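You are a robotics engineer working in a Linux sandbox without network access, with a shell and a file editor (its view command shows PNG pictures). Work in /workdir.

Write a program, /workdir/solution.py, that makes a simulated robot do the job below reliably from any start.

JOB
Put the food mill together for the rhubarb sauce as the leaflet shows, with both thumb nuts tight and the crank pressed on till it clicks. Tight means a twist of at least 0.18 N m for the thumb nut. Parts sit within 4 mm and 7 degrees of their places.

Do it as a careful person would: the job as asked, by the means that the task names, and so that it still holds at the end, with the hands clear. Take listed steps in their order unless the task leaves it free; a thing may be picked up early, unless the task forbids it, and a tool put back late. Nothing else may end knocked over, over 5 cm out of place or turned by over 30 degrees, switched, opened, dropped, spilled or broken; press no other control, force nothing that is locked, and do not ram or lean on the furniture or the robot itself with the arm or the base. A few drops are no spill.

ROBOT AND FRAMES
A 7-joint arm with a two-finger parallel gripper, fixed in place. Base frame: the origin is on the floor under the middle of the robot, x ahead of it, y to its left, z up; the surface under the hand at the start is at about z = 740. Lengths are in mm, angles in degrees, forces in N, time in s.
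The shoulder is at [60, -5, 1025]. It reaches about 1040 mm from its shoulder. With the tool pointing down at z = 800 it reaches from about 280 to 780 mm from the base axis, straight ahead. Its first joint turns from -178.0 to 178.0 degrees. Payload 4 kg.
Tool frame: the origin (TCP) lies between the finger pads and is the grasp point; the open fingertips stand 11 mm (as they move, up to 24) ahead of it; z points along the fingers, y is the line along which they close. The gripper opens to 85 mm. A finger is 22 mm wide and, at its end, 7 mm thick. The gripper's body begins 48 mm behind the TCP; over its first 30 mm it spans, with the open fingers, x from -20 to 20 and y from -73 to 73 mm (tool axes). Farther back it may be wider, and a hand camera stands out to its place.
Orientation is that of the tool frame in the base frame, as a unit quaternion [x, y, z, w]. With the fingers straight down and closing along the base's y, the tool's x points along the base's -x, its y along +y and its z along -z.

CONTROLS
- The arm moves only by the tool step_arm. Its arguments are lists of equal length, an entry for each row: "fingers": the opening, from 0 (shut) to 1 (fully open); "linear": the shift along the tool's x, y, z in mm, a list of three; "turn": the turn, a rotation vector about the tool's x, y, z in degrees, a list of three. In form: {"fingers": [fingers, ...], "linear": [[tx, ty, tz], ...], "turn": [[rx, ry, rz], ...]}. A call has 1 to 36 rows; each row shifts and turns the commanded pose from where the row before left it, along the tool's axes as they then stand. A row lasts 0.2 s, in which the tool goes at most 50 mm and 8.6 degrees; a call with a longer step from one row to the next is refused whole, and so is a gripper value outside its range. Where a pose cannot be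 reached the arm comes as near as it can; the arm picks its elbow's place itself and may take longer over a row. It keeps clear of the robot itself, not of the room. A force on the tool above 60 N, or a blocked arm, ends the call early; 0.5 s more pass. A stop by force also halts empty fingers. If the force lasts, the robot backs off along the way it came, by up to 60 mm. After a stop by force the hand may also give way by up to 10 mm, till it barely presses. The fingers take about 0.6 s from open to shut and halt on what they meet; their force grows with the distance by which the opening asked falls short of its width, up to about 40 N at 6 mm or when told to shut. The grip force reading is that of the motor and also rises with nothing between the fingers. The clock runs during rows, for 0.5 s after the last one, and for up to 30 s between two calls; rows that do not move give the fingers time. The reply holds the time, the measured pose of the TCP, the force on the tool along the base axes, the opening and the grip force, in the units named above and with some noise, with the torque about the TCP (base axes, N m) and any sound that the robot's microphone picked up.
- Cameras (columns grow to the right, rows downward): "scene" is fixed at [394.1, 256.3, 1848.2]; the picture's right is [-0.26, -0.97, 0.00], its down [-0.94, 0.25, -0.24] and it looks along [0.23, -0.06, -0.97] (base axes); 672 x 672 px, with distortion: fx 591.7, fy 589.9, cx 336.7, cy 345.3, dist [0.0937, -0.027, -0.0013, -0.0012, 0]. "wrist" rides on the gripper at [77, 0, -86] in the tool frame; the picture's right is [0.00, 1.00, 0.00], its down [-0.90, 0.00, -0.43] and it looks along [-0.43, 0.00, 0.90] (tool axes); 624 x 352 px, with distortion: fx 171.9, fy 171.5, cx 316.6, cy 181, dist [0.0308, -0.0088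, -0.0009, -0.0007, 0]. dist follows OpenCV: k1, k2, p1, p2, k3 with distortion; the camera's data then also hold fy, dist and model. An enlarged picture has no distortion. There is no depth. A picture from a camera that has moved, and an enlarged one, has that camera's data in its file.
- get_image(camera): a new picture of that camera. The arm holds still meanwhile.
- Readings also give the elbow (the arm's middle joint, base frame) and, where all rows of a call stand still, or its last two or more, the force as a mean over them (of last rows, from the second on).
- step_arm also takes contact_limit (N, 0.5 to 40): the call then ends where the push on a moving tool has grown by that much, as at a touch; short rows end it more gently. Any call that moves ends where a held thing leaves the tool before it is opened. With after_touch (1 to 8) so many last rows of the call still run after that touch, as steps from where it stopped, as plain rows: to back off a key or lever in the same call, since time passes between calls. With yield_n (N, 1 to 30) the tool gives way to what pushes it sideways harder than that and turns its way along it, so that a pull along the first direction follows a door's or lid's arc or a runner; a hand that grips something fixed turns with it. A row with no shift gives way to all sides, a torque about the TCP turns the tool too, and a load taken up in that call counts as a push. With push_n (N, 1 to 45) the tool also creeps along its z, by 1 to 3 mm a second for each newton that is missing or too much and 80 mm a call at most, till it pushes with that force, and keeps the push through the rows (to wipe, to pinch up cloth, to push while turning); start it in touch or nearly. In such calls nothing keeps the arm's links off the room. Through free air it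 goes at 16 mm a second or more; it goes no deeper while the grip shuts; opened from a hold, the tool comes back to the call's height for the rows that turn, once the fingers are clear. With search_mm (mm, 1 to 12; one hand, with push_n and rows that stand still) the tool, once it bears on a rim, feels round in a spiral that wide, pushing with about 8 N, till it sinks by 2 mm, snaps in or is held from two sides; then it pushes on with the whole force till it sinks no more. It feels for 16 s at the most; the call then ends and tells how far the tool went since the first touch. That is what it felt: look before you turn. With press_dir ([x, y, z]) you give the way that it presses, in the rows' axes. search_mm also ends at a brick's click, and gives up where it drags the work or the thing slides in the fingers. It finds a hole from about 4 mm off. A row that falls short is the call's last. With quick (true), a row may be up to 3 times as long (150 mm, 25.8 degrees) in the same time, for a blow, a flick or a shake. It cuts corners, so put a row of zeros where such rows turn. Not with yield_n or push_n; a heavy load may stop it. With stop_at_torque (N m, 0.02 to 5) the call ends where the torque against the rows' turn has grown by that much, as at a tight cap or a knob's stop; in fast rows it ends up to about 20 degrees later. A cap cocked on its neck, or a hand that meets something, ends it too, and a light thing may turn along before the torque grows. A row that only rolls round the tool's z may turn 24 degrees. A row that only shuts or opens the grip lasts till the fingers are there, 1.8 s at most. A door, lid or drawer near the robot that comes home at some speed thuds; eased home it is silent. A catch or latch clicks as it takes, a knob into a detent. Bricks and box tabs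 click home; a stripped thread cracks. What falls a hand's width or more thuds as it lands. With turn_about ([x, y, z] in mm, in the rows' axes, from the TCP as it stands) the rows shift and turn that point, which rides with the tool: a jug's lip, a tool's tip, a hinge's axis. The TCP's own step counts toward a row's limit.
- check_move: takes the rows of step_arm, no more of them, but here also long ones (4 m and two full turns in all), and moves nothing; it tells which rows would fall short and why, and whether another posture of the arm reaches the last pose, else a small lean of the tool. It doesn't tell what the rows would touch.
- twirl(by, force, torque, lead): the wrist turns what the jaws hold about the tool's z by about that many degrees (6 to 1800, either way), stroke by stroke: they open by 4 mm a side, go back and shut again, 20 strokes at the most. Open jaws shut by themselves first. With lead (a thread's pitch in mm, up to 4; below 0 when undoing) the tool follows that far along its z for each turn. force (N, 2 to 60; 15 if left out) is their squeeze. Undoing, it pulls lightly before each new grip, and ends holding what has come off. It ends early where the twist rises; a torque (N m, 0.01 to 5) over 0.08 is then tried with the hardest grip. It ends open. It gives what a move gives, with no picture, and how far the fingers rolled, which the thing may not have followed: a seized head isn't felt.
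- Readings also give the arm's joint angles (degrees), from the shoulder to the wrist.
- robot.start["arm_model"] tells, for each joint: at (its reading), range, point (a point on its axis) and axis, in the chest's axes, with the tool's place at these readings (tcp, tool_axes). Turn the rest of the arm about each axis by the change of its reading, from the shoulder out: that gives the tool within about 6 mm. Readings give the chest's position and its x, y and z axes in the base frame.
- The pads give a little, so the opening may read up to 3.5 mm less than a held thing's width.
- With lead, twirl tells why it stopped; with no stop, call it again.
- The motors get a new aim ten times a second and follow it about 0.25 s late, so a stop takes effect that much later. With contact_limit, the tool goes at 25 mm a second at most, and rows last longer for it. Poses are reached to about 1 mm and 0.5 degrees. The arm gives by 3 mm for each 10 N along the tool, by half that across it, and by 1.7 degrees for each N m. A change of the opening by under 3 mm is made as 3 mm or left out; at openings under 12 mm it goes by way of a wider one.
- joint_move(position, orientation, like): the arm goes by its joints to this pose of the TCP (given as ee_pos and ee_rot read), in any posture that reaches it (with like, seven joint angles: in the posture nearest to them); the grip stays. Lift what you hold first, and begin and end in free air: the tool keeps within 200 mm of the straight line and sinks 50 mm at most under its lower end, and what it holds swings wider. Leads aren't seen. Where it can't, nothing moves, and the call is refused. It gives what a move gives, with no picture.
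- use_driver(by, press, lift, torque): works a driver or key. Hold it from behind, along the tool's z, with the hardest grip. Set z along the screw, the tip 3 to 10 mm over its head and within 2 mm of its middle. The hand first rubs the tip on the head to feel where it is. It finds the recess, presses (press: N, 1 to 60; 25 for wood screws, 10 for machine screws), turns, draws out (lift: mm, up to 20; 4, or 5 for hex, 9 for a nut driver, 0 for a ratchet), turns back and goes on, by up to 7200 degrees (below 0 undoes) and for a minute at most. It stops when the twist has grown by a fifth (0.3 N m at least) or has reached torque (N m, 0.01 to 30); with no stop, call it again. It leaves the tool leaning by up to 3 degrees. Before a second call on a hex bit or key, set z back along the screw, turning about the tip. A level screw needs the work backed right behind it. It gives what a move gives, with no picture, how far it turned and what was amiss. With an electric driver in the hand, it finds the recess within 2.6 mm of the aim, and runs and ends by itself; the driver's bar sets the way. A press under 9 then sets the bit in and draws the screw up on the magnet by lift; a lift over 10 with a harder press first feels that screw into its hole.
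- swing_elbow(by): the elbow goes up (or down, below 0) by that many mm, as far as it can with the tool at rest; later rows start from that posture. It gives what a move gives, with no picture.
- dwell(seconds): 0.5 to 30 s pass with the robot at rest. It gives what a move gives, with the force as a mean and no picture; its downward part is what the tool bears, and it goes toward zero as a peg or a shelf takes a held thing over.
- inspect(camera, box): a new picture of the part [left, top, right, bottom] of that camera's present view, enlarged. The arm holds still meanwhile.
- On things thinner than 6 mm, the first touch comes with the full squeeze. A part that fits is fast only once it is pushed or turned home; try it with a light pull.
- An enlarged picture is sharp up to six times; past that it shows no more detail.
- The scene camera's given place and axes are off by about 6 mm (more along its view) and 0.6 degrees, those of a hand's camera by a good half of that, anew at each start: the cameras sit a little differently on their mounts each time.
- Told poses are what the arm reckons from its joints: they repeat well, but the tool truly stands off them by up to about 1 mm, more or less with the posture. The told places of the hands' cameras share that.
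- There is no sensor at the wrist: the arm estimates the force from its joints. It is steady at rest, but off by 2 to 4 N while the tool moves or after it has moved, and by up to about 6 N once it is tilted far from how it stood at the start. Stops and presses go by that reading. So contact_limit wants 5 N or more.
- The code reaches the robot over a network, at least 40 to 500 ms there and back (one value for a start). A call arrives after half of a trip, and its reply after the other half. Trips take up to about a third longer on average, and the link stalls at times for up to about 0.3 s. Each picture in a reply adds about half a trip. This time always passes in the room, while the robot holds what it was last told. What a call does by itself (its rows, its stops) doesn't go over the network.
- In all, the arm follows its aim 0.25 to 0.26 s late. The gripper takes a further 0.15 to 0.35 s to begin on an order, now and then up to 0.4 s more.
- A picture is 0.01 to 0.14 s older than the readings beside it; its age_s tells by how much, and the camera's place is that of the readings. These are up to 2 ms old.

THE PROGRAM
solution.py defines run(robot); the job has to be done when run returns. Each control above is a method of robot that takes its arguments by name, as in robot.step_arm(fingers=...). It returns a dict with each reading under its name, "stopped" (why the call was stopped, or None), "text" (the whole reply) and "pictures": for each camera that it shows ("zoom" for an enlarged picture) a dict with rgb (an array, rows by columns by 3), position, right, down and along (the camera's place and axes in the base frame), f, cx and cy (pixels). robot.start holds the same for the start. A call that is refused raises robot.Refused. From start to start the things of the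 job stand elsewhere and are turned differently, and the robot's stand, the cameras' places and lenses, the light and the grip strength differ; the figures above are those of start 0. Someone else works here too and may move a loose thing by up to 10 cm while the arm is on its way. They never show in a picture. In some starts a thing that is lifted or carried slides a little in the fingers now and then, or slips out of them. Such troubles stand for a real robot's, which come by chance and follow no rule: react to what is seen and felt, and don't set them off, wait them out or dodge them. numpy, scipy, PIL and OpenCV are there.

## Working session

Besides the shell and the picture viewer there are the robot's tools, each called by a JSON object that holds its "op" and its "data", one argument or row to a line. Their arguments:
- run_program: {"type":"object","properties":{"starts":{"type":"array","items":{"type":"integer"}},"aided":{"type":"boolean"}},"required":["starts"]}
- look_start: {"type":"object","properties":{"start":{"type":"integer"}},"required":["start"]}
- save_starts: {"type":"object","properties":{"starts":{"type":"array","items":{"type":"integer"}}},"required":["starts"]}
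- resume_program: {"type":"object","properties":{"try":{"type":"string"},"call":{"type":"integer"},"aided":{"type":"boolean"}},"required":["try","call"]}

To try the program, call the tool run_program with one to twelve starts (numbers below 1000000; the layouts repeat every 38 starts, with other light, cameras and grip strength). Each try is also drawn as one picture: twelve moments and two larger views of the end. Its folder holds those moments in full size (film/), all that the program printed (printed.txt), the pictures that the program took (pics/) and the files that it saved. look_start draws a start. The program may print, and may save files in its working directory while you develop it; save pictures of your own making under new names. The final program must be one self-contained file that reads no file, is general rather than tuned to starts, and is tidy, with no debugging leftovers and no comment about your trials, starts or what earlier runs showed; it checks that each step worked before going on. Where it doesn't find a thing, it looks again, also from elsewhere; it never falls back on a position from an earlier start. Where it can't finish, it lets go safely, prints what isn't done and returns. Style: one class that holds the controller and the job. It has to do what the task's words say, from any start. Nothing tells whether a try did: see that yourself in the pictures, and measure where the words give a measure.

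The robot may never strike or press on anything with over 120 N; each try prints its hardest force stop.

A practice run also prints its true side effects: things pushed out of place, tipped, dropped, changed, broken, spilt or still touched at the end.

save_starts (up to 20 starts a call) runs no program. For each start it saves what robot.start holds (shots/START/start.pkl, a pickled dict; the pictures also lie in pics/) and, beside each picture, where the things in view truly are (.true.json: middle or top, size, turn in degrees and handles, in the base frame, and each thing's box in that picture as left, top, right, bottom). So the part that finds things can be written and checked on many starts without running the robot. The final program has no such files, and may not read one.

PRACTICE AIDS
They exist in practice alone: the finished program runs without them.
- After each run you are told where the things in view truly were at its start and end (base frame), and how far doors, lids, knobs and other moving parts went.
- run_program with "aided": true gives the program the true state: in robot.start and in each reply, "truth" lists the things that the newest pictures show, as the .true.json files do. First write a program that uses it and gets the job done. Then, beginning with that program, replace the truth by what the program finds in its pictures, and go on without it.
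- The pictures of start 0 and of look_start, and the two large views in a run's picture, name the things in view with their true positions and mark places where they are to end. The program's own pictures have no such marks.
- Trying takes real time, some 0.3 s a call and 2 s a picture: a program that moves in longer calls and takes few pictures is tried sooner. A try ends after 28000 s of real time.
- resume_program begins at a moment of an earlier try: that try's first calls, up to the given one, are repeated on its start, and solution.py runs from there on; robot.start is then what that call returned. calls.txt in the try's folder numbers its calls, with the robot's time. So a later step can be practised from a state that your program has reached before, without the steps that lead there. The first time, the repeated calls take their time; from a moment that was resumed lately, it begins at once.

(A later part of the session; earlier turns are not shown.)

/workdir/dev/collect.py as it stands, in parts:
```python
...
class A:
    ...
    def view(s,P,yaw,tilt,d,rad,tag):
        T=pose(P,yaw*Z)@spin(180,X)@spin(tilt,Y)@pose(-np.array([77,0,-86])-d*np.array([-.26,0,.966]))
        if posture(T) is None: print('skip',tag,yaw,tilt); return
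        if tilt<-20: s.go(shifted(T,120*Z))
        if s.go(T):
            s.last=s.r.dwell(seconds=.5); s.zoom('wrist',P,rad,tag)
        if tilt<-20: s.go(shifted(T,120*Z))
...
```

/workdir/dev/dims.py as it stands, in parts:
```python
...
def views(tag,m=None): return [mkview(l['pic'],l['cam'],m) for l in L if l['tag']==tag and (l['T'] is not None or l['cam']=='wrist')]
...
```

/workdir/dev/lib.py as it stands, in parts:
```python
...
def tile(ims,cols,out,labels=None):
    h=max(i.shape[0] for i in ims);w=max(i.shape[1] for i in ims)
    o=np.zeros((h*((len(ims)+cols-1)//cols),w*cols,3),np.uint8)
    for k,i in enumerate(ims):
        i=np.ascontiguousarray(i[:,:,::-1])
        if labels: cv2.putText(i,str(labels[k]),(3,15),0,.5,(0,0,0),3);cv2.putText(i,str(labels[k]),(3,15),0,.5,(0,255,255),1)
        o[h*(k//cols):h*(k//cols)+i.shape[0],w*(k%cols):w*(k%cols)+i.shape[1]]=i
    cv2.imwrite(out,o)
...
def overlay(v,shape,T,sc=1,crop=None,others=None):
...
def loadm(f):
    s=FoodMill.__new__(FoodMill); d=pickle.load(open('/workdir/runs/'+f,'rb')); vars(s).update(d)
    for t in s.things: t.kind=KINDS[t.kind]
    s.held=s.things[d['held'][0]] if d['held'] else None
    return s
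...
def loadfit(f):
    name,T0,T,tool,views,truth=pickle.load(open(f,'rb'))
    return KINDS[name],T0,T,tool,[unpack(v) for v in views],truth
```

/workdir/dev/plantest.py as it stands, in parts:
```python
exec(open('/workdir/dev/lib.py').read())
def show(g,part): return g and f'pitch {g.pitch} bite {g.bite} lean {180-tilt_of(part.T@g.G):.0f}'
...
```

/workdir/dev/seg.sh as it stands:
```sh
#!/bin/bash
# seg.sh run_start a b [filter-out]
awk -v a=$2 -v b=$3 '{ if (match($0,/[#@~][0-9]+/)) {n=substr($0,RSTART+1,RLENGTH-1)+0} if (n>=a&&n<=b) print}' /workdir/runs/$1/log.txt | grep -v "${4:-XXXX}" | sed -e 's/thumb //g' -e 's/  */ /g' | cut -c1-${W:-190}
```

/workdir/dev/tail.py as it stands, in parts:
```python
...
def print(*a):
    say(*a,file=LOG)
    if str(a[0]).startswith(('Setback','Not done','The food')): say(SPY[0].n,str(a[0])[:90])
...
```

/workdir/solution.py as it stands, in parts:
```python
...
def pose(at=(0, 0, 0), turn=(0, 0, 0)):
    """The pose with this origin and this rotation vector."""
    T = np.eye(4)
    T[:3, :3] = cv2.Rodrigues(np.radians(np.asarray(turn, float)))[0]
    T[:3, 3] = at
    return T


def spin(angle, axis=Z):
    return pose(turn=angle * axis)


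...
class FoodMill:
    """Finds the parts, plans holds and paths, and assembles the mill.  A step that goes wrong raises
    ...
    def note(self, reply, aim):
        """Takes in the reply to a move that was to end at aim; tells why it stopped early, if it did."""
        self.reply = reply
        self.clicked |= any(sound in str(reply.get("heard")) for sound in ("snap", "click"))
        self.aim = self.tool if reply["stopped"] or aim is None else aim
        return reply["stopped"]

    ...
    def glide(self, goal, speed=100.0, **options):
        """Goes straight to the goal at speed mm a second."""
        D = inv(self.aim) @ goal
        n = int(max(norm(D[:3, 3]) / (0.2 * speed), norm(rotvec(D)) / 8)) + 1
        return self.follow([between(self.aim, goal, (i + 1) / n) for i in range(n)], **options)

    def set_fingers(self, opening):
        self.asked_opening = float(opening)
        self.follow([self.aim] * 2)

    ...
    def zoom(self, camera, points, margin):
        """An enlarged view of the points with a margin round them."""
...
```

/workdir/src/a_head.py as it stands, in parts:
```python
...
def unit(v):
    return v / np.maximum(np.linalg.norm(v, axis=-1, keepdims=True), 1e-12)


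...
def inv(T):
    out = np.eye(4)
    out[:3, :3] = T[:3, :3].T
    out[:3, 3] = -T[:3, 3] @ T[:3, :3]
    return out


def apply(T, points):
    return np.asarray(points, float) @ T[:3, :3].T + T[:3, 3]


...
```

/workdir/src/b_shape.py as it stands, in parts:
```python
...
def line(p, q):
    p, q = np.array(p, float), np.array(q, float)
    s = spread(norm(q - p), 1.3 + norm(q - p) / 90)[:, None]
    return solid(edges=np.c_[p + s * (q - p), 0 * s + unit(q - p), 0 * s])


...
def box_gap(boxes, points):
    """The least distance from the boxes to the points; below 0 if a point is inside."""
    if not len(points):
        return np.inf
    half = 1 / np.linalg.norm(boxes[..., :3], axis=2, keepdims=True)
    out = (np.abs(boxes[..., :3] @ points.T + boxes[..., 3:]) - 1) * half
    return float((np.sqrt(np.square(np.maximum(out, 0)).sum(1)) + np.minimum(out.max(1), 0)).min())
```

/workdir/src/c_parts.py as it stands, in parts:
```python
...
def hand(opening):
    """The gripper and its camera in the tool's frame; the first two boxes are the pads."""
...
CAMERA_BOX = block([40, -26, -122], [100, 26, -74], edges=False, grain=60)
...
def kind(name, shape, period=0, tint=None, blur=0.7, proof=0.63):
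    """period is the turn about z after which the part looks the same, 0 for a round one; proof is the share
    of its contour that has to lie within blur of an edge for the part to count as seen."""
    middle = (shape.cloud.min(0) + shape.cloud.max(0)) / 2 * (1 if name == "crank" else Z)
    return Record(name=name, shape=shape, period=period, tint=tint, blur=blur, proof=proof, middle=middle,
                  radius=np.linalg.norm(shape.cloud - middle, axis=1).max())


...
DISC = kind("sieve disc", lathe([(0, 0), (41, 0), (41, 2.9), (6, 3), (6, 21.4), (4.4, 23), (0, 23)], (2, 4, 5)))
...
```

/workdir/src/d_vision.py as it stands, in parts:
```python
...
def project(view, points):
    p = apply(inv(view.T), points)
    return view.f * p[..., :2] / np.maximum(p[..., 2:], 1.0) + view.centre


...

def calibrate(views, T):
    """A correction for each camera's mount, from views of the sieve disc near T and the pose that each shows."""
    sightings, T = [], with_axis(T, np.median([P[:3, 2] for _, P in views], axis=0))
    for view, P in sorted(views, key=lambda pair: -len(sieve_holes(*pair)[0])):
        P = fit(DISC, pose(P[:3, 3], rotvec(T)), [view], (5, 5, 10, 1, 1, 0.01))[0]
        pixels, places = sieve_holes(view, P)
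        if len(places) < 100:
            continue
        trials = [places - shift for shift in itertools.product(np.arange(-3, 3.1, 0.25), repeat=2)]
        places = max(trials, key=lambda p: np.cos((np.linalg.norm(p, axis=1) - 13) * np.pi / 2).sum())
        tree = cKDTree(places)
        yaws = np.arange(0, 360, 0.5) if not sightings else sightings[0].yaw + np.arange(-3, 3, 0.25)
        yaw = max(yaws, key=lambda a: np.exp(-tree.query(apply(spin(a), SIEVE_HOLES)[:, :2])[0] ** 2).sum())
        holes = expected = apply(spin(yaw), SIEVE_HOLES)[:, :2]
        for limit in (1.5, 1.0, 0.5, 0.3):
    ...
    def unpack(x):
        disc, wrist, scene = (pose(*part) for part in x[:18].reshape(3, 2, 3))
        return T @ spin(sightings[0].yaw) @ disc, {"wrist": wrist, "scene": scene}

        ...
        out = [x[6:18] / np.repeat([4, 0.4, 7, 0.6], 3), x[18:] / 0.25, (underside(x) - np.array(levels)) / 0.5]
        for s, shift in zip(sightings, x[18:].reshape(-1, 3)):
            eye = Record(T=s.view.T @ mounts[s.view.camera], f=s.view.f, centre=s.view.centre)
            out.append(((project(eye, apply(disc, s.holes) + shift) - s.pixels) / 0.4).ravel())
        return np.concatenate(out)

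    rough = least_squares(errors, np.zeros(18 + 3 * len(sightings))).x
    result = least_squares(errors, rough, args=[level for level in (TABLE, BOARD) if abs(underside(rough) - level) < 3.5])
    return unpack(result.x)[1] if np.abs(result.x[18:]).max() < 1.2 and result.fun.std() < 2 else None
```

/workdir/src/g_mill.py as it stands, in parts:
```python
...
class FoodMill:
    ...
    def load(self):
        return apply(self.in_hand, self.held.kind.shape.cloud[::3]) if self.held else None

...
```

```bash
cd /workdir; dev/seg.sh 018_start38 640 700 | tail -42
```

```text
 #665 rise t1386 p[658.3,137.1,952.6] F[-0.5,1.5,-2.4] w36.7 g0.1 q[68,73,98,82,-54,66,-33]
Setback: no free way for the hand
 #666 rise t1388 p[658.4,137.0,984.0] F[-1.2,1.1,-3.3] w36.7 g0.1 q[67,71,100,80,-52,69,-33]
== begin 10 nut call 666 rt 2209 cpu 261
 #667 swing t1391 p[567.4,61.7,940.0] F[0.5,1.8,-2.5] w36.7 g0.0 q[60,53,74,85,-26,69,-49]
 #668 swing t1393 p[511.3,42.2,942.9] F[-0.5,0.8,-2.6] w36.7 g0.1 q[50,39,50,89,-4,70,-64]
 #669 swing t1397 p[519.6,60.2,1110.2] F[-1.0,0.7,-1.7] w36.7 g0.1 q[33,11,1,96,42,70,-93]
 #670 swing t1404 p[655.1,156.9,1047.1] F[-2.0,0.0,-3.2] w36.7 g0.2 q[14,46,-1,36,1,98,44]
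 ~672 truth new nut [668.0, 127.0, 903.0] -113.0 0
 #674 swing t1412 p[661.3,130.2,1047.4] F[-2.4,1.2,-2.5] w36.7 g0.1 q[12,46,1,37,-1,97,-43]
@677 measure bridge share 0.78 at [733.9 161.9 885.6] tilt 0.0 yaw -152.5 moved [0.5 0.6] err [ 0.9 0.9 -0.4] ttilt 0 tyaw 28
@677 measure paddle share 0.92 at [732.7 161.9 877.8] tilt 0.0 yaw -153.0 moved [0.4 0.9] err [0.7 0.9 0.8] ttilt 0 tyaw -153
 #678 swing t1417 p[652.0,184.3,1000.5] F[-2.3,0.2,-2.6] w36.7 g0.1 q[18,46,2,44,-1,89,-50]
 #681 swing t1422 p[586.2,113.6,982.5] F[-0.2,1.5,-1.9] w36.7 g0.1 q[13,24,1,90,0,51,-45]
@683 measure nut share 0.90 at [668.5 127.2 903.1] tilt 3.0 yaw -2.8 moved [0.6 3. ] err [0.5 0.2 0.1] ttilt 0 tyaw -113
 #684 set_fingers t1426 p[586.2,113.6,982.6] F[-0.5,1.4,-1.6] w36.7 g0.0 q[13,24,1,90,0,51,-45]
 #685 swing t1429 p[668.2,127.0,968.3] F[-0.8,0.7,-1.8] w36.7 g0.1 q[11,47,-2,49,1,84,-15]
 #688 take t1434 p[668.6,127.2,923.1] F[-0.7,-0.2,-2.5] w36.7 g0.0 q[11,48,-2,54,1,77,-15] cont=9
 #689 set_fingers t1435 p[668.4,127.2,923.0] F[-1.9,-0.2,-1.7] w24.0 g39.4 q[11,48,-2,54,1,77,-15]
@689 pre nut share 0.87 at [669. 126.9 903.1] tilt 0.0 yaw -92.9 moved [0.5 0. ] err [ 1. -0.1 0.1] ttilt 0 tyaw -113
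 #690 rise t1437 p[668.3,127.0,955.4] F[0.3,0.4,-6.5] w23.5 g39.6 q[11,48,-2,50,1,82,-15]
 ~691 truth new mill pan [724.0, 167.0, 885.0] 27.0 8
 ~691 truth new sieve disc [723.0, 160.0, 864.0] 164.0 8
 ~691 truth new mill paddle [728.0, 160.0, 901.0] -154.0 8
 ~691 truth new mill spring [727.0, 160.0, 894.0] 93.0 8
 ~691 truth new mill bridge [730.0, 160.0, 909.0] 27.0 8
 ~691 truth new nut [798.0, 193.0, 911.0] 57.0 8
@691 hold nut share 0.81 at [668.6 126.9 934.6] tilt 0.4 yaw -92.4 moved [0.8 0. ] err [ 0.6 -0.1 -0.4] ttilt 8 tyaw -114
 in hand vs plan [ 0.37 0.06 0.47 -0.23 -0.12 -0.25] pitch 0 bite 6 lean 0
 #692 swing t1440 p[668.4,127.4,951.1] F[-0.2,1.2,-6.3] w23.5 g39.9 q[6,49,-14,50,10,82,40]
 #693 swing t1442 p[668.8,126.6,950.9] F[-1.7,2.3,-6.6] w23.5 g39.0 q[10,48,-3,51,2,82,44]
 #694 swing t1444 p[668.3,126.8,947.3] F[-0.9,-1.5,-7.9] w23.5 g40.0 q[6,49,-14,51,11,81,100]
 #695 swing t1446 p[668.4,127.0,946.6] F[-1.6,-1.1,-5.2] w23.5 g39.9 q[12,48,0,51,1,81,105]
 ~697 truth new mill pan [682.0, 185.0, 865.0] 76.0 19
 ~697 truth new sieve disc [692.0, 178.0, 846.0] -143.0 19
 ~697 truth new mill paddle [687.0, 188.0, 882.0] -101.0 18
 ~697 truth new mill spring [687.0, 187.0, 875.0] 149.0 18
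 ~697 truth new mill bridge [686.0, 190.0, 891.0] 76.0 19
 ~697 truth new nut [703.0, 263.0, 881.0] 108.0 19
@697 mill bridge share 0.12 at [735.1 162.8 885.6] tilt 0.0 yaw -152.8 moved [1.5 0.2] err [ 49.1 -27.2 -5.4] ttilt 19 tyaw 76
 #698 swing t1451 p[619.4,119.9,1074.3] F[-0.8,1.2,-8.7] w23.5 g39.9 q[17,38,13,47,-8,95,51]
 #699 swing t1453 p[619.5,120.0,1074.7] F[-1.2,0.4,-6.4] w23.5 g39.6 q[13,38,2,47,-1,96,47]
```

```bash
cd /workdir && dev/seg.sh 018_start45 570 640 swing | tail -24; echo; dev/seg.sh 018_start49 440 459 | tail -8;  echo; dev/seg.sh 018_start43 625 635 | tail -7; dev/seg.sh 018_start43 800 812 swing | tail -6
```

```text
 #603 set_fingers t1059 p[630.8,-165.1,774.7] F[0.8,0.6,0.7] w25.2 g28.5 q[-17,54,-1,72,1,54,20]
@603 pre nut share 0.89 at [ 631.2 -164.5 754.7] tilt 0.0 yaw -85.9 moved [0.4 0. ] err [ 0.2 -0.5 -1.3] ttilt 0 tyaw 87
 #604 rise t1060 p[630.5,-165.1,807.1] F[0.9,1.7,-1.5] w25.2 g28.4 q[-17,52,-1,71,1,57,20]
@605 hold nut share 0.89 at [ 630.9 -165.1 787.3] tilt 0.0 yaw -85.9 moved [0.1 0. ] err [-0.1 -1.1 -0.7] ttilt 0 tyaw 87
 in hand vs plan [ 0.41 0.06 -0.48 -0.23 -0.1 -0.2 ] pitch 0 bite 6 lean 0
@611 mill bridge share 0.64 at [526.5 145.8 884.2] tilt 0.0 yaw -31.2 moved [1.3 0.1] err [-0.5 -0.2 -1.8] ttilt 0 tyaw 149
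@612 hold nut share 0.93 at [591.2 107.1 923.7] tilt 0.2 yaw -91.1 moved [0.5 0. ] err [ 0.2 -0.9 -1.3] ttilt 0 tyaw 81
 in hand vs plan [ 0.41 0.06 -0.03 -0.23 -0.1 -0.2 ] pitch 0 bite 6 lean 0
 #613 insert t1072 p[590.9,107.2,937.9] F[-1.1,0.5,-1.1] w25.2 g29.0 q[11,36,0,75,0,68,-12]
 #614 insert t1073 p[590.7,106.8,927.7] F[0.3,-0.2,-1.2] w25.2 g28.6 q[11,37,0,76,0,67,-12] cont=8
 #615 insert t1075 p[590.8,107.1,920.2] F[-0.4,0.9,-1.6] w24.4 g29.1 q[11,37,0,77,0,66,-12] cont=7
 #616 start_thread t1079 p[590.6,106.8,918.9] F[-0.9,2.9,-1.6] w24.4 g28.8 q[11,37,0,77,0,65,-12]
 #617 twist t1082 p[590.7,107.6,919.6] F[-0.2,0.1,-0.5] w24.4 g29.0 q[24,38,22,78,-15,66,-91]
 #618 set_fingers t1083 p[590.9,107.4,919.0] F[-1.2,1.2,-0.6] w37.2 g0.1 q[24,38,23,78,-15,66,-91] heard: thud
 #619 rise t1084 p[591.3,107.7,951.4] F[0.9,0.4,-2.9] w37.2 g0.0 q[24,36,23,75,-14,71,-92]
 ~622 truth new nut [462.0, 185.0, 897.0] 117.0 0
 ~622 truth new nut [814.0, 143.0, 752.0] 176.0 90
@625 measure nut share 0.32 at [590.9 106.3 899.3] tilt 15.5 yaw -179.6 moved [ 2.9 15.5] err [128.9 -78.7 2.3] ttilt 0 tyaw 117
@625 measure nut share 0.40 at [580.9 102.9 901.6] tilt 100.6 yaw -39.4 moved [ 2.7 172.4] err [118.9 -82.1 4.6] ttilt 0 tyaw 117
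Setback: the nut is not to be seen in its place
 #626 rise t1097 p[590.3,139.5,1037.3] F[0.2,1.1,-2.3] w37.2 g0.1 q[17,23,3,81,0,61,-138]
== begin 10 nut call 626 rt 1581 cpu 130
@634 measure bridge share 0.82 at [526.4 146.2 884.2] tilt 0.0 yaw -31.0 moved [1.7 0.1] err [ 0.4 0.2 -1.8] ttilt 0 tyaw 149
@634 measure paddle share 0.94 at [527.1 144.7 876.8] tilt 0.0 yaw -30.9 moved [1.6 0.6] err [ 0.1 -0.3 -1.2] ttilt 0 tyaw 149

@453 measure nut share 0.90 at [515.8 75.2 749.9] tilt 14.7 yaw 0.7 moved [8.2 0.4] err [-0.2 0.2 0.9] ttilt 15 tyaw 169
 #454 set_fingers t729 p[527.3,13.4,855.2] F[1.7,0.5,0.4] w38.2 g0.0 q[0,34,-2,98,1,48,141]
 #455 swing t740 p[522.6,82.3,814.5] F[0.6,0.4,-1.8] w38.2 g0.0 q[14,42,2,92,4,54,-75]
 #458 take t744 p[521.7,80.3,797.7] F[0.8,-0.1,1.0] w38.2 g0.1 q[14,43,2,93,4,51,-74] cont=9 stopped in row 6: the force on the tool changed by as much as was aske
@458 take nut share 0.92 at [515.7 74.9 749.9] tilt 14.7 yaw -150.0 moved [0.3 0. ] err [-0.3 -0.1 0.9] ttilt 15 tyaw 169
Setback: the fingers met something on their way to the nut
 #459 rise t745 p[520.7,81.1,837.0] F[2.1,-1.1,-0.7] w38.2 g0.0 q[14,40,2,91,4,56,-74]
== begin 9 nut call 459 rt 995 cpu 109

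 #632 swing t1146 p[580.1,190.0,1039.8] F[1.1,-3.1,2.4] w23.7 g30.9 q[26,13,-3,108,36,26,130]
 #633 swing t1152 p[579.7,190.2,942.5] F[-0.7,-3.1,0.6] w23.7 g30.9 q[45,22,22,118,58,6,102]
 #REFUSED joint_move it found no way there; nothing moved [ -6. 28. -47. 117. 90. 35. 79.]
 #634 swing t1153 p[579.8,190.0,942.5] F[-0.6,-3.3,0.7] w23.7 g30.1 q[45,22,22,118,58,6,102] cont=15
Setback: the arm did not get there
 #635 rise t1154 p[580.0,189.7,974.8] F[-0.4,-3.3,-0.1] w23.7 g30.7 q[35,18,9,115,51,14,112]
== begin 10 nut call 635 rt 1686 cpu 165
@806 measure crank share 0.81 at [ 568.6 -206.8 759.3] tilt 79.9 yaw 172.9 moved [2.6 3.7] err [ 0.6 0.2 -0.7] ttilt 81 tyaw 173
 #807 set_fingers t1539 p[594.8,-265.3,879.7] F[1.5,-3.0,1.4] w33.9 g0.1 q[-27,47,0,66,1,67,94]
@811 take crank share 0.00 at [ 568.6 -206.8 759.3] tilt 79.9 yaw 172.9 moved [0. 0.] err [ 0.6 0.2 -0.7] ttilt 81 tyaw 173
Setback: the crank is no longer where it was
 #812 rise t1547 p[556.5,-150.7,838.0] F[-0.6,-1.9,0.4] w33.9 g0.0 q[7,51,1,86,46,68,53]
== begin 11 crank call 812 rt 2485 cpu 222
```

```bash
cd /workdir && dev/seg.sh 018_start38 648 664 | tail -17; dev/seg.sh 018_start45 570 596 "#" | tail -7; grep -h -A6 "insert" runs/018_start{45,39,40,43,46,47,48,49}/log.txt | grep -B2 -A2 start_thread | grep -v "^--" | sed -e 's/ g[0-9.]* q.*\]//' -e 's/ t[0-9]* / /' | awk '{printf "%s", $0; if (NR%5==0) print ""}' | sed -e 's/  */ /g' -e 's/#[0-9]* //g' -e 's/insert\|start_thread\|twist\|set_fingers\|cont=.//g' | cut -c1-260
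```

```text
 #648 swing t1353 p[657.4,-97.4,940.1] F[0.3,1.2,-2.2] w23.5 g40.1 q[13,48,0,74,51,73,57]
 #649 swing t1354 p[657.9,-98.0,939.5] F[0.1,1.8,-2.3] w23.5 g39.2 q[13,48,0,74,51,73,57]
 #650 swing t1358 p[593.9,46.4,882.6] F[-0.6,0.8,-2.3] w23.5 g39.6 q[-6,39,-19,85,15,56,58]
 #651 swing t1359 p[593.7,46.7,882.7] F[-2.7,-2.2,-2.7] w23.5 g40.0 q[5,37,0,85,1,55,69]
 #652 swing t1363 p[657.3,117.0,989.9] F[-0.8,1.2,-2.0] w23.5 g39.9 q[-14,28,-18,96,-36,32,71]
 #653 swing t1365 p[657.9,117.1,990.7] F[-2.8,-0.2,-2.7] w23.5 g39.6 q[-3,27,-1,96,-49,37,80]
 #654 swing t1366 p[657.6,117.0,945.2] F[-2.1,0.7,-0.9] w23.5 g39.9 q[-7,31,-6,100,-55,31,89]
 #655 swing t1368 p[657.5,117.2,945.3] F[-2.8,0.4,-3.8] w23.5 g40.2 q[-5,31,-3,100,-57,32,91]
@657 mill bridge share 0.86 at [733.1 160.6 885.6] tilt 0.0 yaw -152.1 moved [1. 0.1] err [ 0.1 -0.4 -0.4] ttilt 0 tyaw 28
@658 hold nut share 0.89 at [667.7 126.7 926. ] tilt 0.3 yaw -46.8 moved [0.6 0. ] err [ 0.7 -0.3 1. ] ttilt 2 tyaw -23
 in hand vs plan [-0.25 -0.04 -0.01 0.15 -0.04 0.03] pitch 40 bite 2 lean 40
 #659 insert t1371 p[657.9,116.9,939.0] F[-1.6,-0.1,-2.2] w23.5 g39.8 q[-5,31,-4,101,-58,31,92]
 #660 insert t1372 p[658.1,117.1,927.9] F[-3.5,-1.0,-1.2] w23.5 g39.6 q[-6,32,-5,101,-59,30,94] cont=8
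 #661 insert t1374 p[659.0,117.0,923.6] F[-4.8,-0.5,3.0] w23.5 g40.1 q[-7,33,-6,101,-60,29,96] cont=7
 #662 start_thread t1379 p[659.0,117.2,923.6] F[-3.6,-0.3,4.6] w23.5 g40.0 q[-7,33,-6,101,-60,29,96]
 #663 twist t1382 p[658.9,136.3,923.8] F[-2.1,1.1,2.9] w23.5 g39.2 q[68,76,97,84,-56,63,-32]
 #664 set_fingers t1384 p[658.8,136.5,923.9] F[-1.9,1.0,-2.9] w36.7 g0.2 q[68,76,97,84,-56,63,-32]
@571 stroke 30 total 2160 took 0.07 lean 0 -0.05 0.02 -0.05 -0.11
@576 stroke 30 total 2190 took 0.31 lean 0 [([527.0, 146.0, 886.0], 149.0), ([463.0, 185.0, 898.0], 117.0)] -0.07 0.19 -0.12 0.03
@583 measure nut share 0.91 at [462.9 184.4 896.3] tilt 2.4 yaw -0.3 moved [0.9 2.4] err [-0.1 -0.6 -1.7] ttilt 0 tyaw 117
== begin 10 nut call 583 rt 1474 cpu 119
@591 measure bridge share 0.81 at [527.8 145.2 884.2] tilt 0.0 yaw -31.1 moved [2.1 0. ] err [ 0.8 -0.8 -1.8] ttilt 0 tyaw 149
@591 measure paddle share 0.94 at [528.4 145.4 876.8] tilt 0.0 yaw -31.6 moved [0.7 0.7] err [ 0.4 -0.6 -0.2] ttilt 0 tyaw 148
  p[461.9,184.7,928.3] F[1.1,0.4,0.5] w23.9   p[462.5,184.4,922.7] F[0.4,-0.3,2.8] w23.5   p[462.5,184.6,922.7] F[1.7,-0.2,4.1] w23.5  p[462.8,184.7,922.4] F[1.2,1.3,5.2] w23.5  p[462.7,184.7,922.5] F[1.6,1.2,0.8] w36.8
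  p[590.7,106.8,927.7] F[0.3,-0.2,-1.2] w25.2   p[590.8,107.1,920.2] F[-0.4,0.9,-1.6] w24.4   p[590.6,106.8,918.9] F[-0.9,2.9,-1.6] w24.4  p[590.7,107.6,919.6] F[-0.2,0.1,-0.5] w24.4  p[590.9,107.4,919.0] F[-1.2,1.2,-0.6] w37.2 heard: thud
  p[619.7,289.1,929.4] F[0.4,-0.9,1.2] w24.4   p[619.6,289.0,924.3] F[0.0,-0.1,3.9] w24.1   p[619.9,288.7,924.3] F[0.9,0.2,2.7] w24.1  p[620.2,289.3,924.2] F[-0.2,-0.6,2.1] w24.1  p[619.6,289.2,921.8] F[-0.4,0.5,-0.8] w36.8
  p[630.9,140.5,928.4] F[-0.1,0.0,0.6] w23.7   p[632.1,140.9,923.7] F[-0.5,0.2,3.8] w23.7   p[632.0,140.9,923.7] F[0.1,-0.3,4.0] w23.7  p[632.0,140.9,923.5] F[-0.1,-0.7,4.5] w23.7  p[631.9,141.0,923.6] F[0.3,-0.8,0.0] w36.8
  p[620.4,133.7,929.1] F[0.9,0.5,0.7] w24.8   p[620.5,133.8,923.2] F[0.5,0.2,1.6] w24.8   p[621.0,133.7,923.1] F[0.5,0.6,3.6] w24.8  p[620.3,133.6,922.8] F[1.4,1.2,2.5] w24.8  p[620.4,133.7,921.0] F[0.8,1.0,-0.5] w37.5
  p[762.0,168.8,932.6] F[1.7,0.5,1.0] w25.1   p[761.9,169.5,926.9] F[2.3,0.9,1.5] w25.1   p[762.0,169.1,926.9] F[1.6,-0.3,3.3] w25.1  p[761.1,173.1,926.4] F[1.8,0.8,3.3] w24.8  p[760.7,173.1,924.6] F[1.4,-0.5,-0.8] w36.7
  p[499.7,77.7,927.4] F[-0.5,-4.1,1.8] w24.0   p[501.0,77.9,923.9] F[-0.7,-3.4,6.1] w24.3   p[500.7,77.7,923.8] F[-0.4,-4.3,4.6] w24.3  p[500.3,77.3,923.6] F[0.3,-3.2,6.0] w24.3  p[500.0,77.3,923.7] F[0.6,-2.6,0.2] w37.6
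  p[580.5,190.6,924.0] F[0.4,-2.5,3.0] w23.7   p[581.1,190.3,921.5] F[0.7,-1.9,9.8] w23.7   p[580.8,190.2,920.5] F[1.4,-1.3,6.7] w23.7  p[592.3,204.0,920.2] F[0.4,-3.1,3.9] w23.7  p[592.3,204.2,918.2] F[0.7,-2.6,1.7] w36.8
  p[729.6,169.8,929.2] F[0.9,-1.7,0.3] w25.2   p[729.5,169.8,923.5] F[1.2,-0.8,1.9] w25.2   p[730.0,169.8,923.5] F[1.3,-1.9,3.2] w25.2  p[729.9,172.3,923.2] F[1.2,-1.1,3.9] w25.2  p[729.0,173.8,921.7] F[2.1,-0.2,1.0] w37.2
  p[697.8,26.5,928.8] F[0.7,-1.4,0.7] w25.2   p[698.2,25.8,925.7] F[-0.5,-1.0,5.5] w24.0   p[697.8,25.9,925.7] F[-0.2,-1.4,4.8] w24.0  p[699.2,27.2,925.4] F[0.5,-1.1,4.7] w23.6  p[698.9,27.2,925.6] F[0.6,-1.5,0.2] w36.8
  p[454.6,62.8,926.4] F[-2.1,-0.9,0.3] w23.8   p[454.9,62.9,922.8] F[-1.9,-0.9,2.2] w23.8  stopped in row 6: the force on the tool changed by as much as was aske  p[454.7,62.5,922.7] F[1.0,-1.7,3.2] w23.8  p[443.1,61.8,921.9] F[0.0,-2.1,0.6] w23.8  p[442.8,61.
  p[582.9,122.7,928.0] F[-0.6,-1.4,1.3] w24.8   p[583.4,123.1,923.4] F[-0.4,-1.3,3.1] w24.1   p[584.2,123.0,923.3] F[-1.3,-1.6,3.6] w24.1  p[583.7,122.7,923.0] F[1.1,0.1,4.3] w24.1  p[584.1,123.1,920.3] F[0.6,-2.4,0.7] w36.7
  p[753.0,249.6,927.5] F[-0.1,-1.4,0.5] w25.6   p[752.8,248.9,922.3] F[1.3,-1.0,2.7] w25.6   p[752.9,249.5,922.6] F[0.5,-0.7,1.8] w25.6  p[750.1,256.4,922.2] F[1.3,-1.2,3.8] w25.6  p[750.3,256.9,920.3] F[0.8,-1.3,1.4] w37.6
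  p[650.9,147.1,927.8] F[2.0,-1.3,0.5] w24.8   p[651.2,147.4,923.0] F[0.9,-1.6,3.4] w24.0   p[651.1,147.2,922.8] F[0.6,-1.0,4.1] w24.0  p[650.8,147.3,922.5] F[-1.1,-0.4,2.9] w24.0  p[650.5,147.3,920.3] F[-0.7,-0.7,0.1] w36.8
  p[563.0,233.6,928.7] F[-0.6,1.2,0.4] w25.7   p[563.3,233.8,924.0] F[0.0,1.9,2.8] w25.7   p[563.2,233.5,923.9] F[1.6,0.1,5.8] w25.7  p[563.8,233.3,923.5] F[-0.4,-0.1,3.2] w25.7  p[562.4,233.7,921.7] F[-0.7,0.9,0.1] w37.4
```

```bash
cd /workdir && cat > /tmp/t4.py <<'E'
exec(open('/workdir/dev/lib.py').read())
f=sorted(glob.glob('runs/018_start44/v/*_cal.pkl'))[-1]; views,T=pickle.load(open(f,'rb')); views=[(unpack(v),P) for v,P in views]
src=open('src/d_vision.py').read(); src=src[src.index('def calibrate'):]
src=src.replace("        if len(places) < 100:","        print(view.camera,len(places),P[:3,3])\n        if len(places) < 100:").replace("                break","                print('  rej',limit,near.sum());break").replace("    return unpack(result","    print(result.x,result.fun.std());return unpack(result"); exec(src)
calibrate(views,T)
ims=[overlay(v,DISC.shape,P) for v,P in views[1:]]
k,T0,T,tool,vs,_=loadfit('runs/018_start43/v/0811_take.pkl'); ims.append(overlay(vs[0],k.shape,T,others=[]))
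k,T0,T,tool,vs,_=loadfit('runs/018_start45/v/0612_hold.pkl'); ims.append(overlay(vs[0],k.shape,T))
k,T0,T,tool,vs,_=loadfit('runs/018_start45/v/0611_mill.pkl'); ims.append(overlay(vs[0],k.shape,T))
tile(ims,3,'t.png')
s=loadm('018_start49/state_459.pkl'); T=s.tool.copy(); T[:3,3]=[521.7,80.3,797.7]
for t in s.things:
    p=apply(inv(T)@t.T,t.kind.shape.cloud); g=box_gap(np.r_[hand(38).boxes,CAMERA_BOX.boxes],p)
    if g<40: print(t.kind.name,round(g,1),p[np.argmin([box_gap(np.r_[hand(38).boxes,CAMERA_BOX.boxes],x[None]) for x in p])])
E
python /tmp/t4.py; grep "stopped" runs/018_start49/log.txt | cut -c1-110
```

```text
wrist 272 [599.25 -56.25 743.45]
wrist 271 [590.26 -58.33 738.25]
wrist 272 [597.83 -62.29 737.47]
scene 269 [600.18 -62.06 762.  ]
wrist 267 [602.75 -58.75 740.04]
wrist 270 [590.7  -58.28 745.96]
  rej 1.5 131
wrist 66 [592.11 -63.79 741.03]
parts board 27.8 [ 21.34 -18.03  48.43]
stand 27.4 [-27.63 -33.43  43.01]
pan 3.4 [-43.42 -25.54 -86.94]
paddle 34.3 [-73.13 -35.96 -61.12]
thumb nut 19.2 [ 3.62 12.5  40.65]
  #458 take t744 p[521.7,80.3,797.7] F[0.8,-0.1,1.0] w38.2 g0.1 q[14,43,2,93,4,51,-74] cont=9 stopped in row 6
  #625 take t1081 p[522.3,79.8,796.3] F[-0.4,-0.9,5.5] w37.1 g0.1 q[13,43,1,93,3,50,-74] cont=9 stopped in row
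  #649 take t1126 p[520.0,80.3,797.8] F[1.2,-1.0,4.3] w37.1 g0.0 q[13,42,1,96,5,47,-85] cont=9 stopped in row 
  #673 take t1179 p[519.9,79.6,797.6] F[-1.0,-0.7,5.8] w37.1 g0.0 q[14,41,2,97,4,46,-85] cont=9 stopped in row
  #697 take t1230 p[519.4,80.6,798.4] F[1.9,-0.4,3.6] w37.1 g0.1 q[14,41,2,97,5,46,-84] cont=9 stopped in row 
  #721 take t1276 p[519.6,79.7,797.3] F[1.1,-1.0,4.0] w37.1 g0.1 q[14,41,1,97,5,46,-86] cont=9 stopped in row 
  #744 take t1330 p[519.9,79.9,798.5] F[0.9,0.3,4.8] w37.1 g0.1 q[14,42,1,96,5,47,-86] cont=9 stopped in row 7
```

View /workdir/t.png

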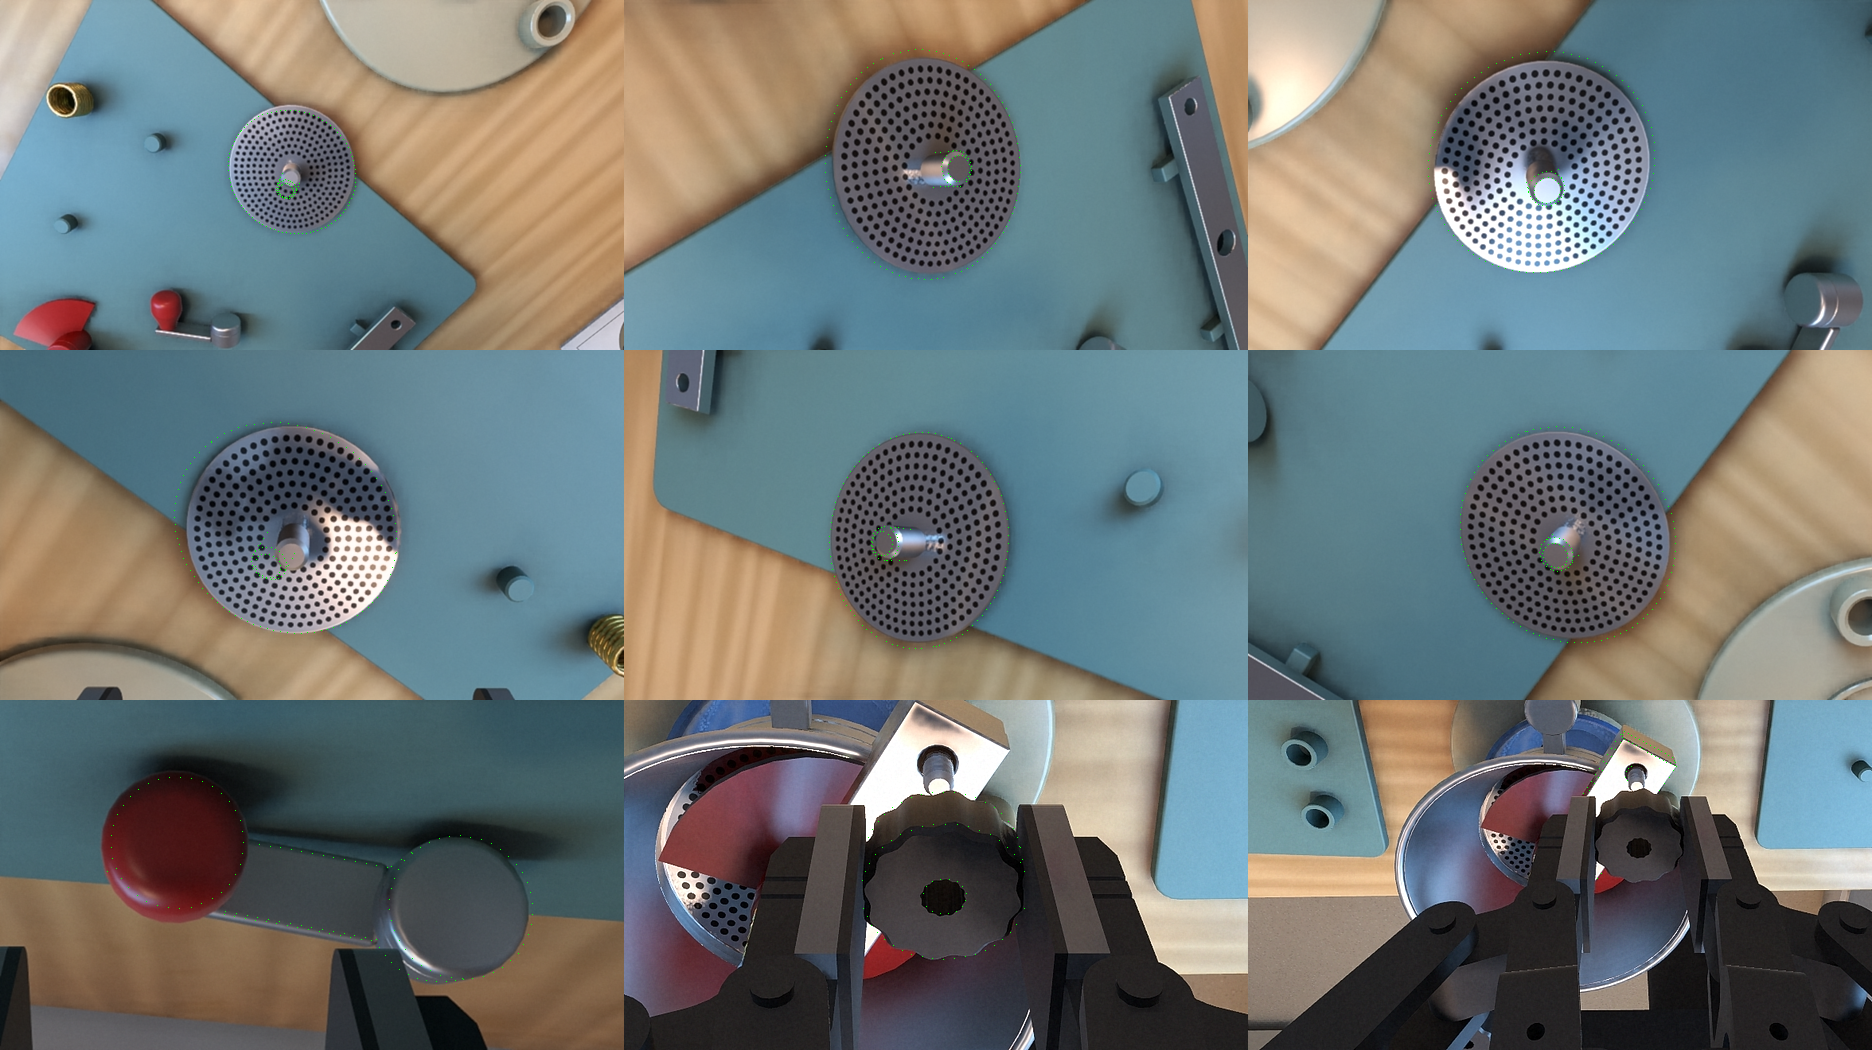

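```bash
cd /workdir && cat src/*.py > solution.py && cat >> solution.py <<'E'

import pickle
def run(robot):
    m=FoodMill(robot); out=[]
    m.set_fingers(38)
    for lean,roll in ((60,0),(60,90),(60,-90),(60,150)):
        T=pose([620,100,1150],-lean*Y)@spin(roll)@spin(180,X)@spin(180)
        m.note(robot.joint_move(position=T[:3,3].tolist(),orientation=Rotation.from_matrix(T[:3,:3]).as_quat().tolist()),T)
        m.glide(T@spin(-roll*0)@inv(T)@pose([620,100,1150],-88*Y)@spin(roll)@spin(180,X)@spin(180))
        m.note(robot.dwell(seconds=.5),m.aim)
        v=m.zoom('scene',apply(m.tool,[[0,0,20],[0,0,-300]]),110); out.append((v,m.tool))
    pickle.dump(out,open('hand.pkl','wb'))
E
grep -h " mill " runs/018_start*/log.txt | grep "^@" | sed -e 's/.* mill //' -e 's/at .*moved//' -e 's/err.*//' -e 's/[][]//g' | awk '{k[$1]=k[$1]" "$4"("$3")"} END{for(i in k) print i,k[i]}' | sed -e 's/(0/(/g' | cut -c1-700
```

```text
pan  0.1(.77) 0.2(.82) 0.3(.76) 0.4(.78) 0.9(.79) 0.3(.78) 0.5(.70) 0.3(.84) 0.4(.84) 0.4(.79) 0.1(.80) 0.7(.83) 0.4(.78) 0.4(.77) 0.6(.72) 0.6(.77) 0.6(.76) 0.1(.82) 0.3(.80) 0.9(.79) 0.5(.82) 0.4(.76) 0.3(.76) 0.3(.82) 0.6(.86) 0.5(.77) 0.1(.80) 0.4(.78) 0.1(.75) 0.3(.74) 0.2(.74) 0.4(.75) 0.5(.81) 1.4(.77) 0.4(.78) 0.8(.72)
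stand  0.3(.88) 0.5(.77) 0.2(.80) 0.4(.76) 0.4(.74) 0.2(.86) 0.2(.85) 0.6(.78) 0.4(.77) 0.5(.65) 0.2(.90) 0.4(.87) 0.4(.79) 0.2(.75) 0.3(.73) 0.4(.84) 0.6(.84) 0.1(.76) 0.2(.70) 0.9(.71) 0.1(.71) 0.6(.84) 0.2(.82) 0.4(.80) 0.5(.78) 0.1(.90) 0.3(.82) 0.1(.79) 0.3(.74) 1.1(.69) 0.6(.91) 0.6(.86) 0.3(.79) 0.2(.82) 0.8(.75) 0.2(.76) 0.4(.75) 0.4(.79) 0.5(.72) 0.4(.68) 0.4(.77) 0.6(.81) 0.4(.80) 0.2(.76) 0.3(.71)
bridge  0.1(.92) 1.(.86) 1.5(.12) 0.8(.83) 1.1(.91) 0.7(.85) 0.4(.92) 0.7(.72) 0.5(.86) 0.2(.86) 1.2(.88) 0.5(.86) 0.2(.85) 1.3(.64) 0.7(.61) 0.5(.90) 0.1(.87) 0.7(.88) 0.5(.82) 1.4(.79) 0.5(.82) 0.8(.77) 0.6(.68) 0.8(.90)
```

{"op": "run_program", "data": {
  "starts": [0],
  "aided": true
}}

```text
start 0: the program ran to its end; ended at 44 s after 17 calls; force stops 0; side effects: none; picture: runs/019_start0/film.png
truly, at the start (base frame, mm): mill stand middle [734.0, 162.0, 755.0], turned -92.0 degrees; mill leg middle [526.0, 347.0, 790.0], turned 84.0 degrees; mill leg middle [576.0, 342.0, 790.0], turned 84.0 degrees; mill leg middle [626.0, 337.0, 790.0], turned 84.0 degrees; sauce bowl middle [517.0, 523.0, 771.0], turned 29.0 degrees; mill pan middle [759.0, 547.0, 784.0], turned 53.0 degrees; sieve disc middle [690.0, -50.0, 759.0], turned 91.0 degrees; mill paddle middle [554.0, -12.0, 793.0], turned 118.0 degrees; mill spring middle [608.0, -191.0, 759.0], turned 10.0 degrees; mill bridge middle [780.0, -118.0, 759.0], turned -89.0 degrees; thumb nut middle [604.0, -243.0, 756.0], turned -78.0 degrees; thumb nut middle [744.0, -269.0, 752.0], turned 175.0 degrees; mill crank middle [532.0, -276.0, 757.0], turned -179.0 degrees; mill parts board middle [660.0, -120.0, 750.0], turned -89.0 degrees
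truly, at the end (base frame, mm): mill stand middle [734.0, 162.0, 755.0], turned -92.0 degrees; mill leg middle [526.0, 347.0, 790.0], turned 84.0 degrees; mill leg middle [576.0, 342.0, 790.0], turned 84.0 degrees; mill leg middle [626.0, 337.0, 790.0], turned 84.0 degrees; sauce bowl middle [517.0, 523.0, 771.0], turned 29.0 degrees; mill pan middle [759.0, 547.0, 784.0], turned 53.0 degrees; sieve disc middle [690.0, -50.0, 759.0], turned 91.0 degrees; mill spring middle [608.0, -191.0, 759.0], turned 10.0 degrees; mill bridge middle [780.0, -118.0, 759.0], turned -89.0 degrees; thumb nut middle [604.0, -243.0, 756.0], turned -78.0 degrees; thumb nut middle [744.0, -269.0, 752.0], turned 175.0 degrees; mill crank middle [532.0, -276.0, 757.0], turned -179.0 degrees
```

```bash
cd /workdir && cat > /tmp/t5.py <<'E'
exec(open('/workdir/dev/lib.py').read())
ims=[]
for v,T in pickle.load(open('runs/019_start0/hand.pkl','rb')):
    im=(255*(v.rgb/255.)**.6).astype(np.uint8).copy(); print(unit(apply(inv(T),v.T[:3,3])+100*Z))
    for B in np.r_[hand(38).boxes[-3:],CAMERA_BOX.boxes]:
        M=np.linalg.inv(np.r_[B,[[0,0,0,1]]]); c=np.array(list(itertools.product((-1,1),repeat=3))); p=project(v,apply(T@M,c)).round().astype(int)
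        for i in range(8):
            for j in range(i):
                if np.abs(c[i]-c[j]).sum()==2: cv2.line(im,tuple(p[i]),tuple(p[j]),(0,255,0),1)
    ims.append(im)
tile(ims,2,'t.png')
E
python /tmp/t5.py
```

```text
[-0.95  0.21 -0.21]
[-0.22 -0.95 -0.2 ]
[ 0.22  0.95 -0.21]
[ 0.72 -0.66 -0.21]
```

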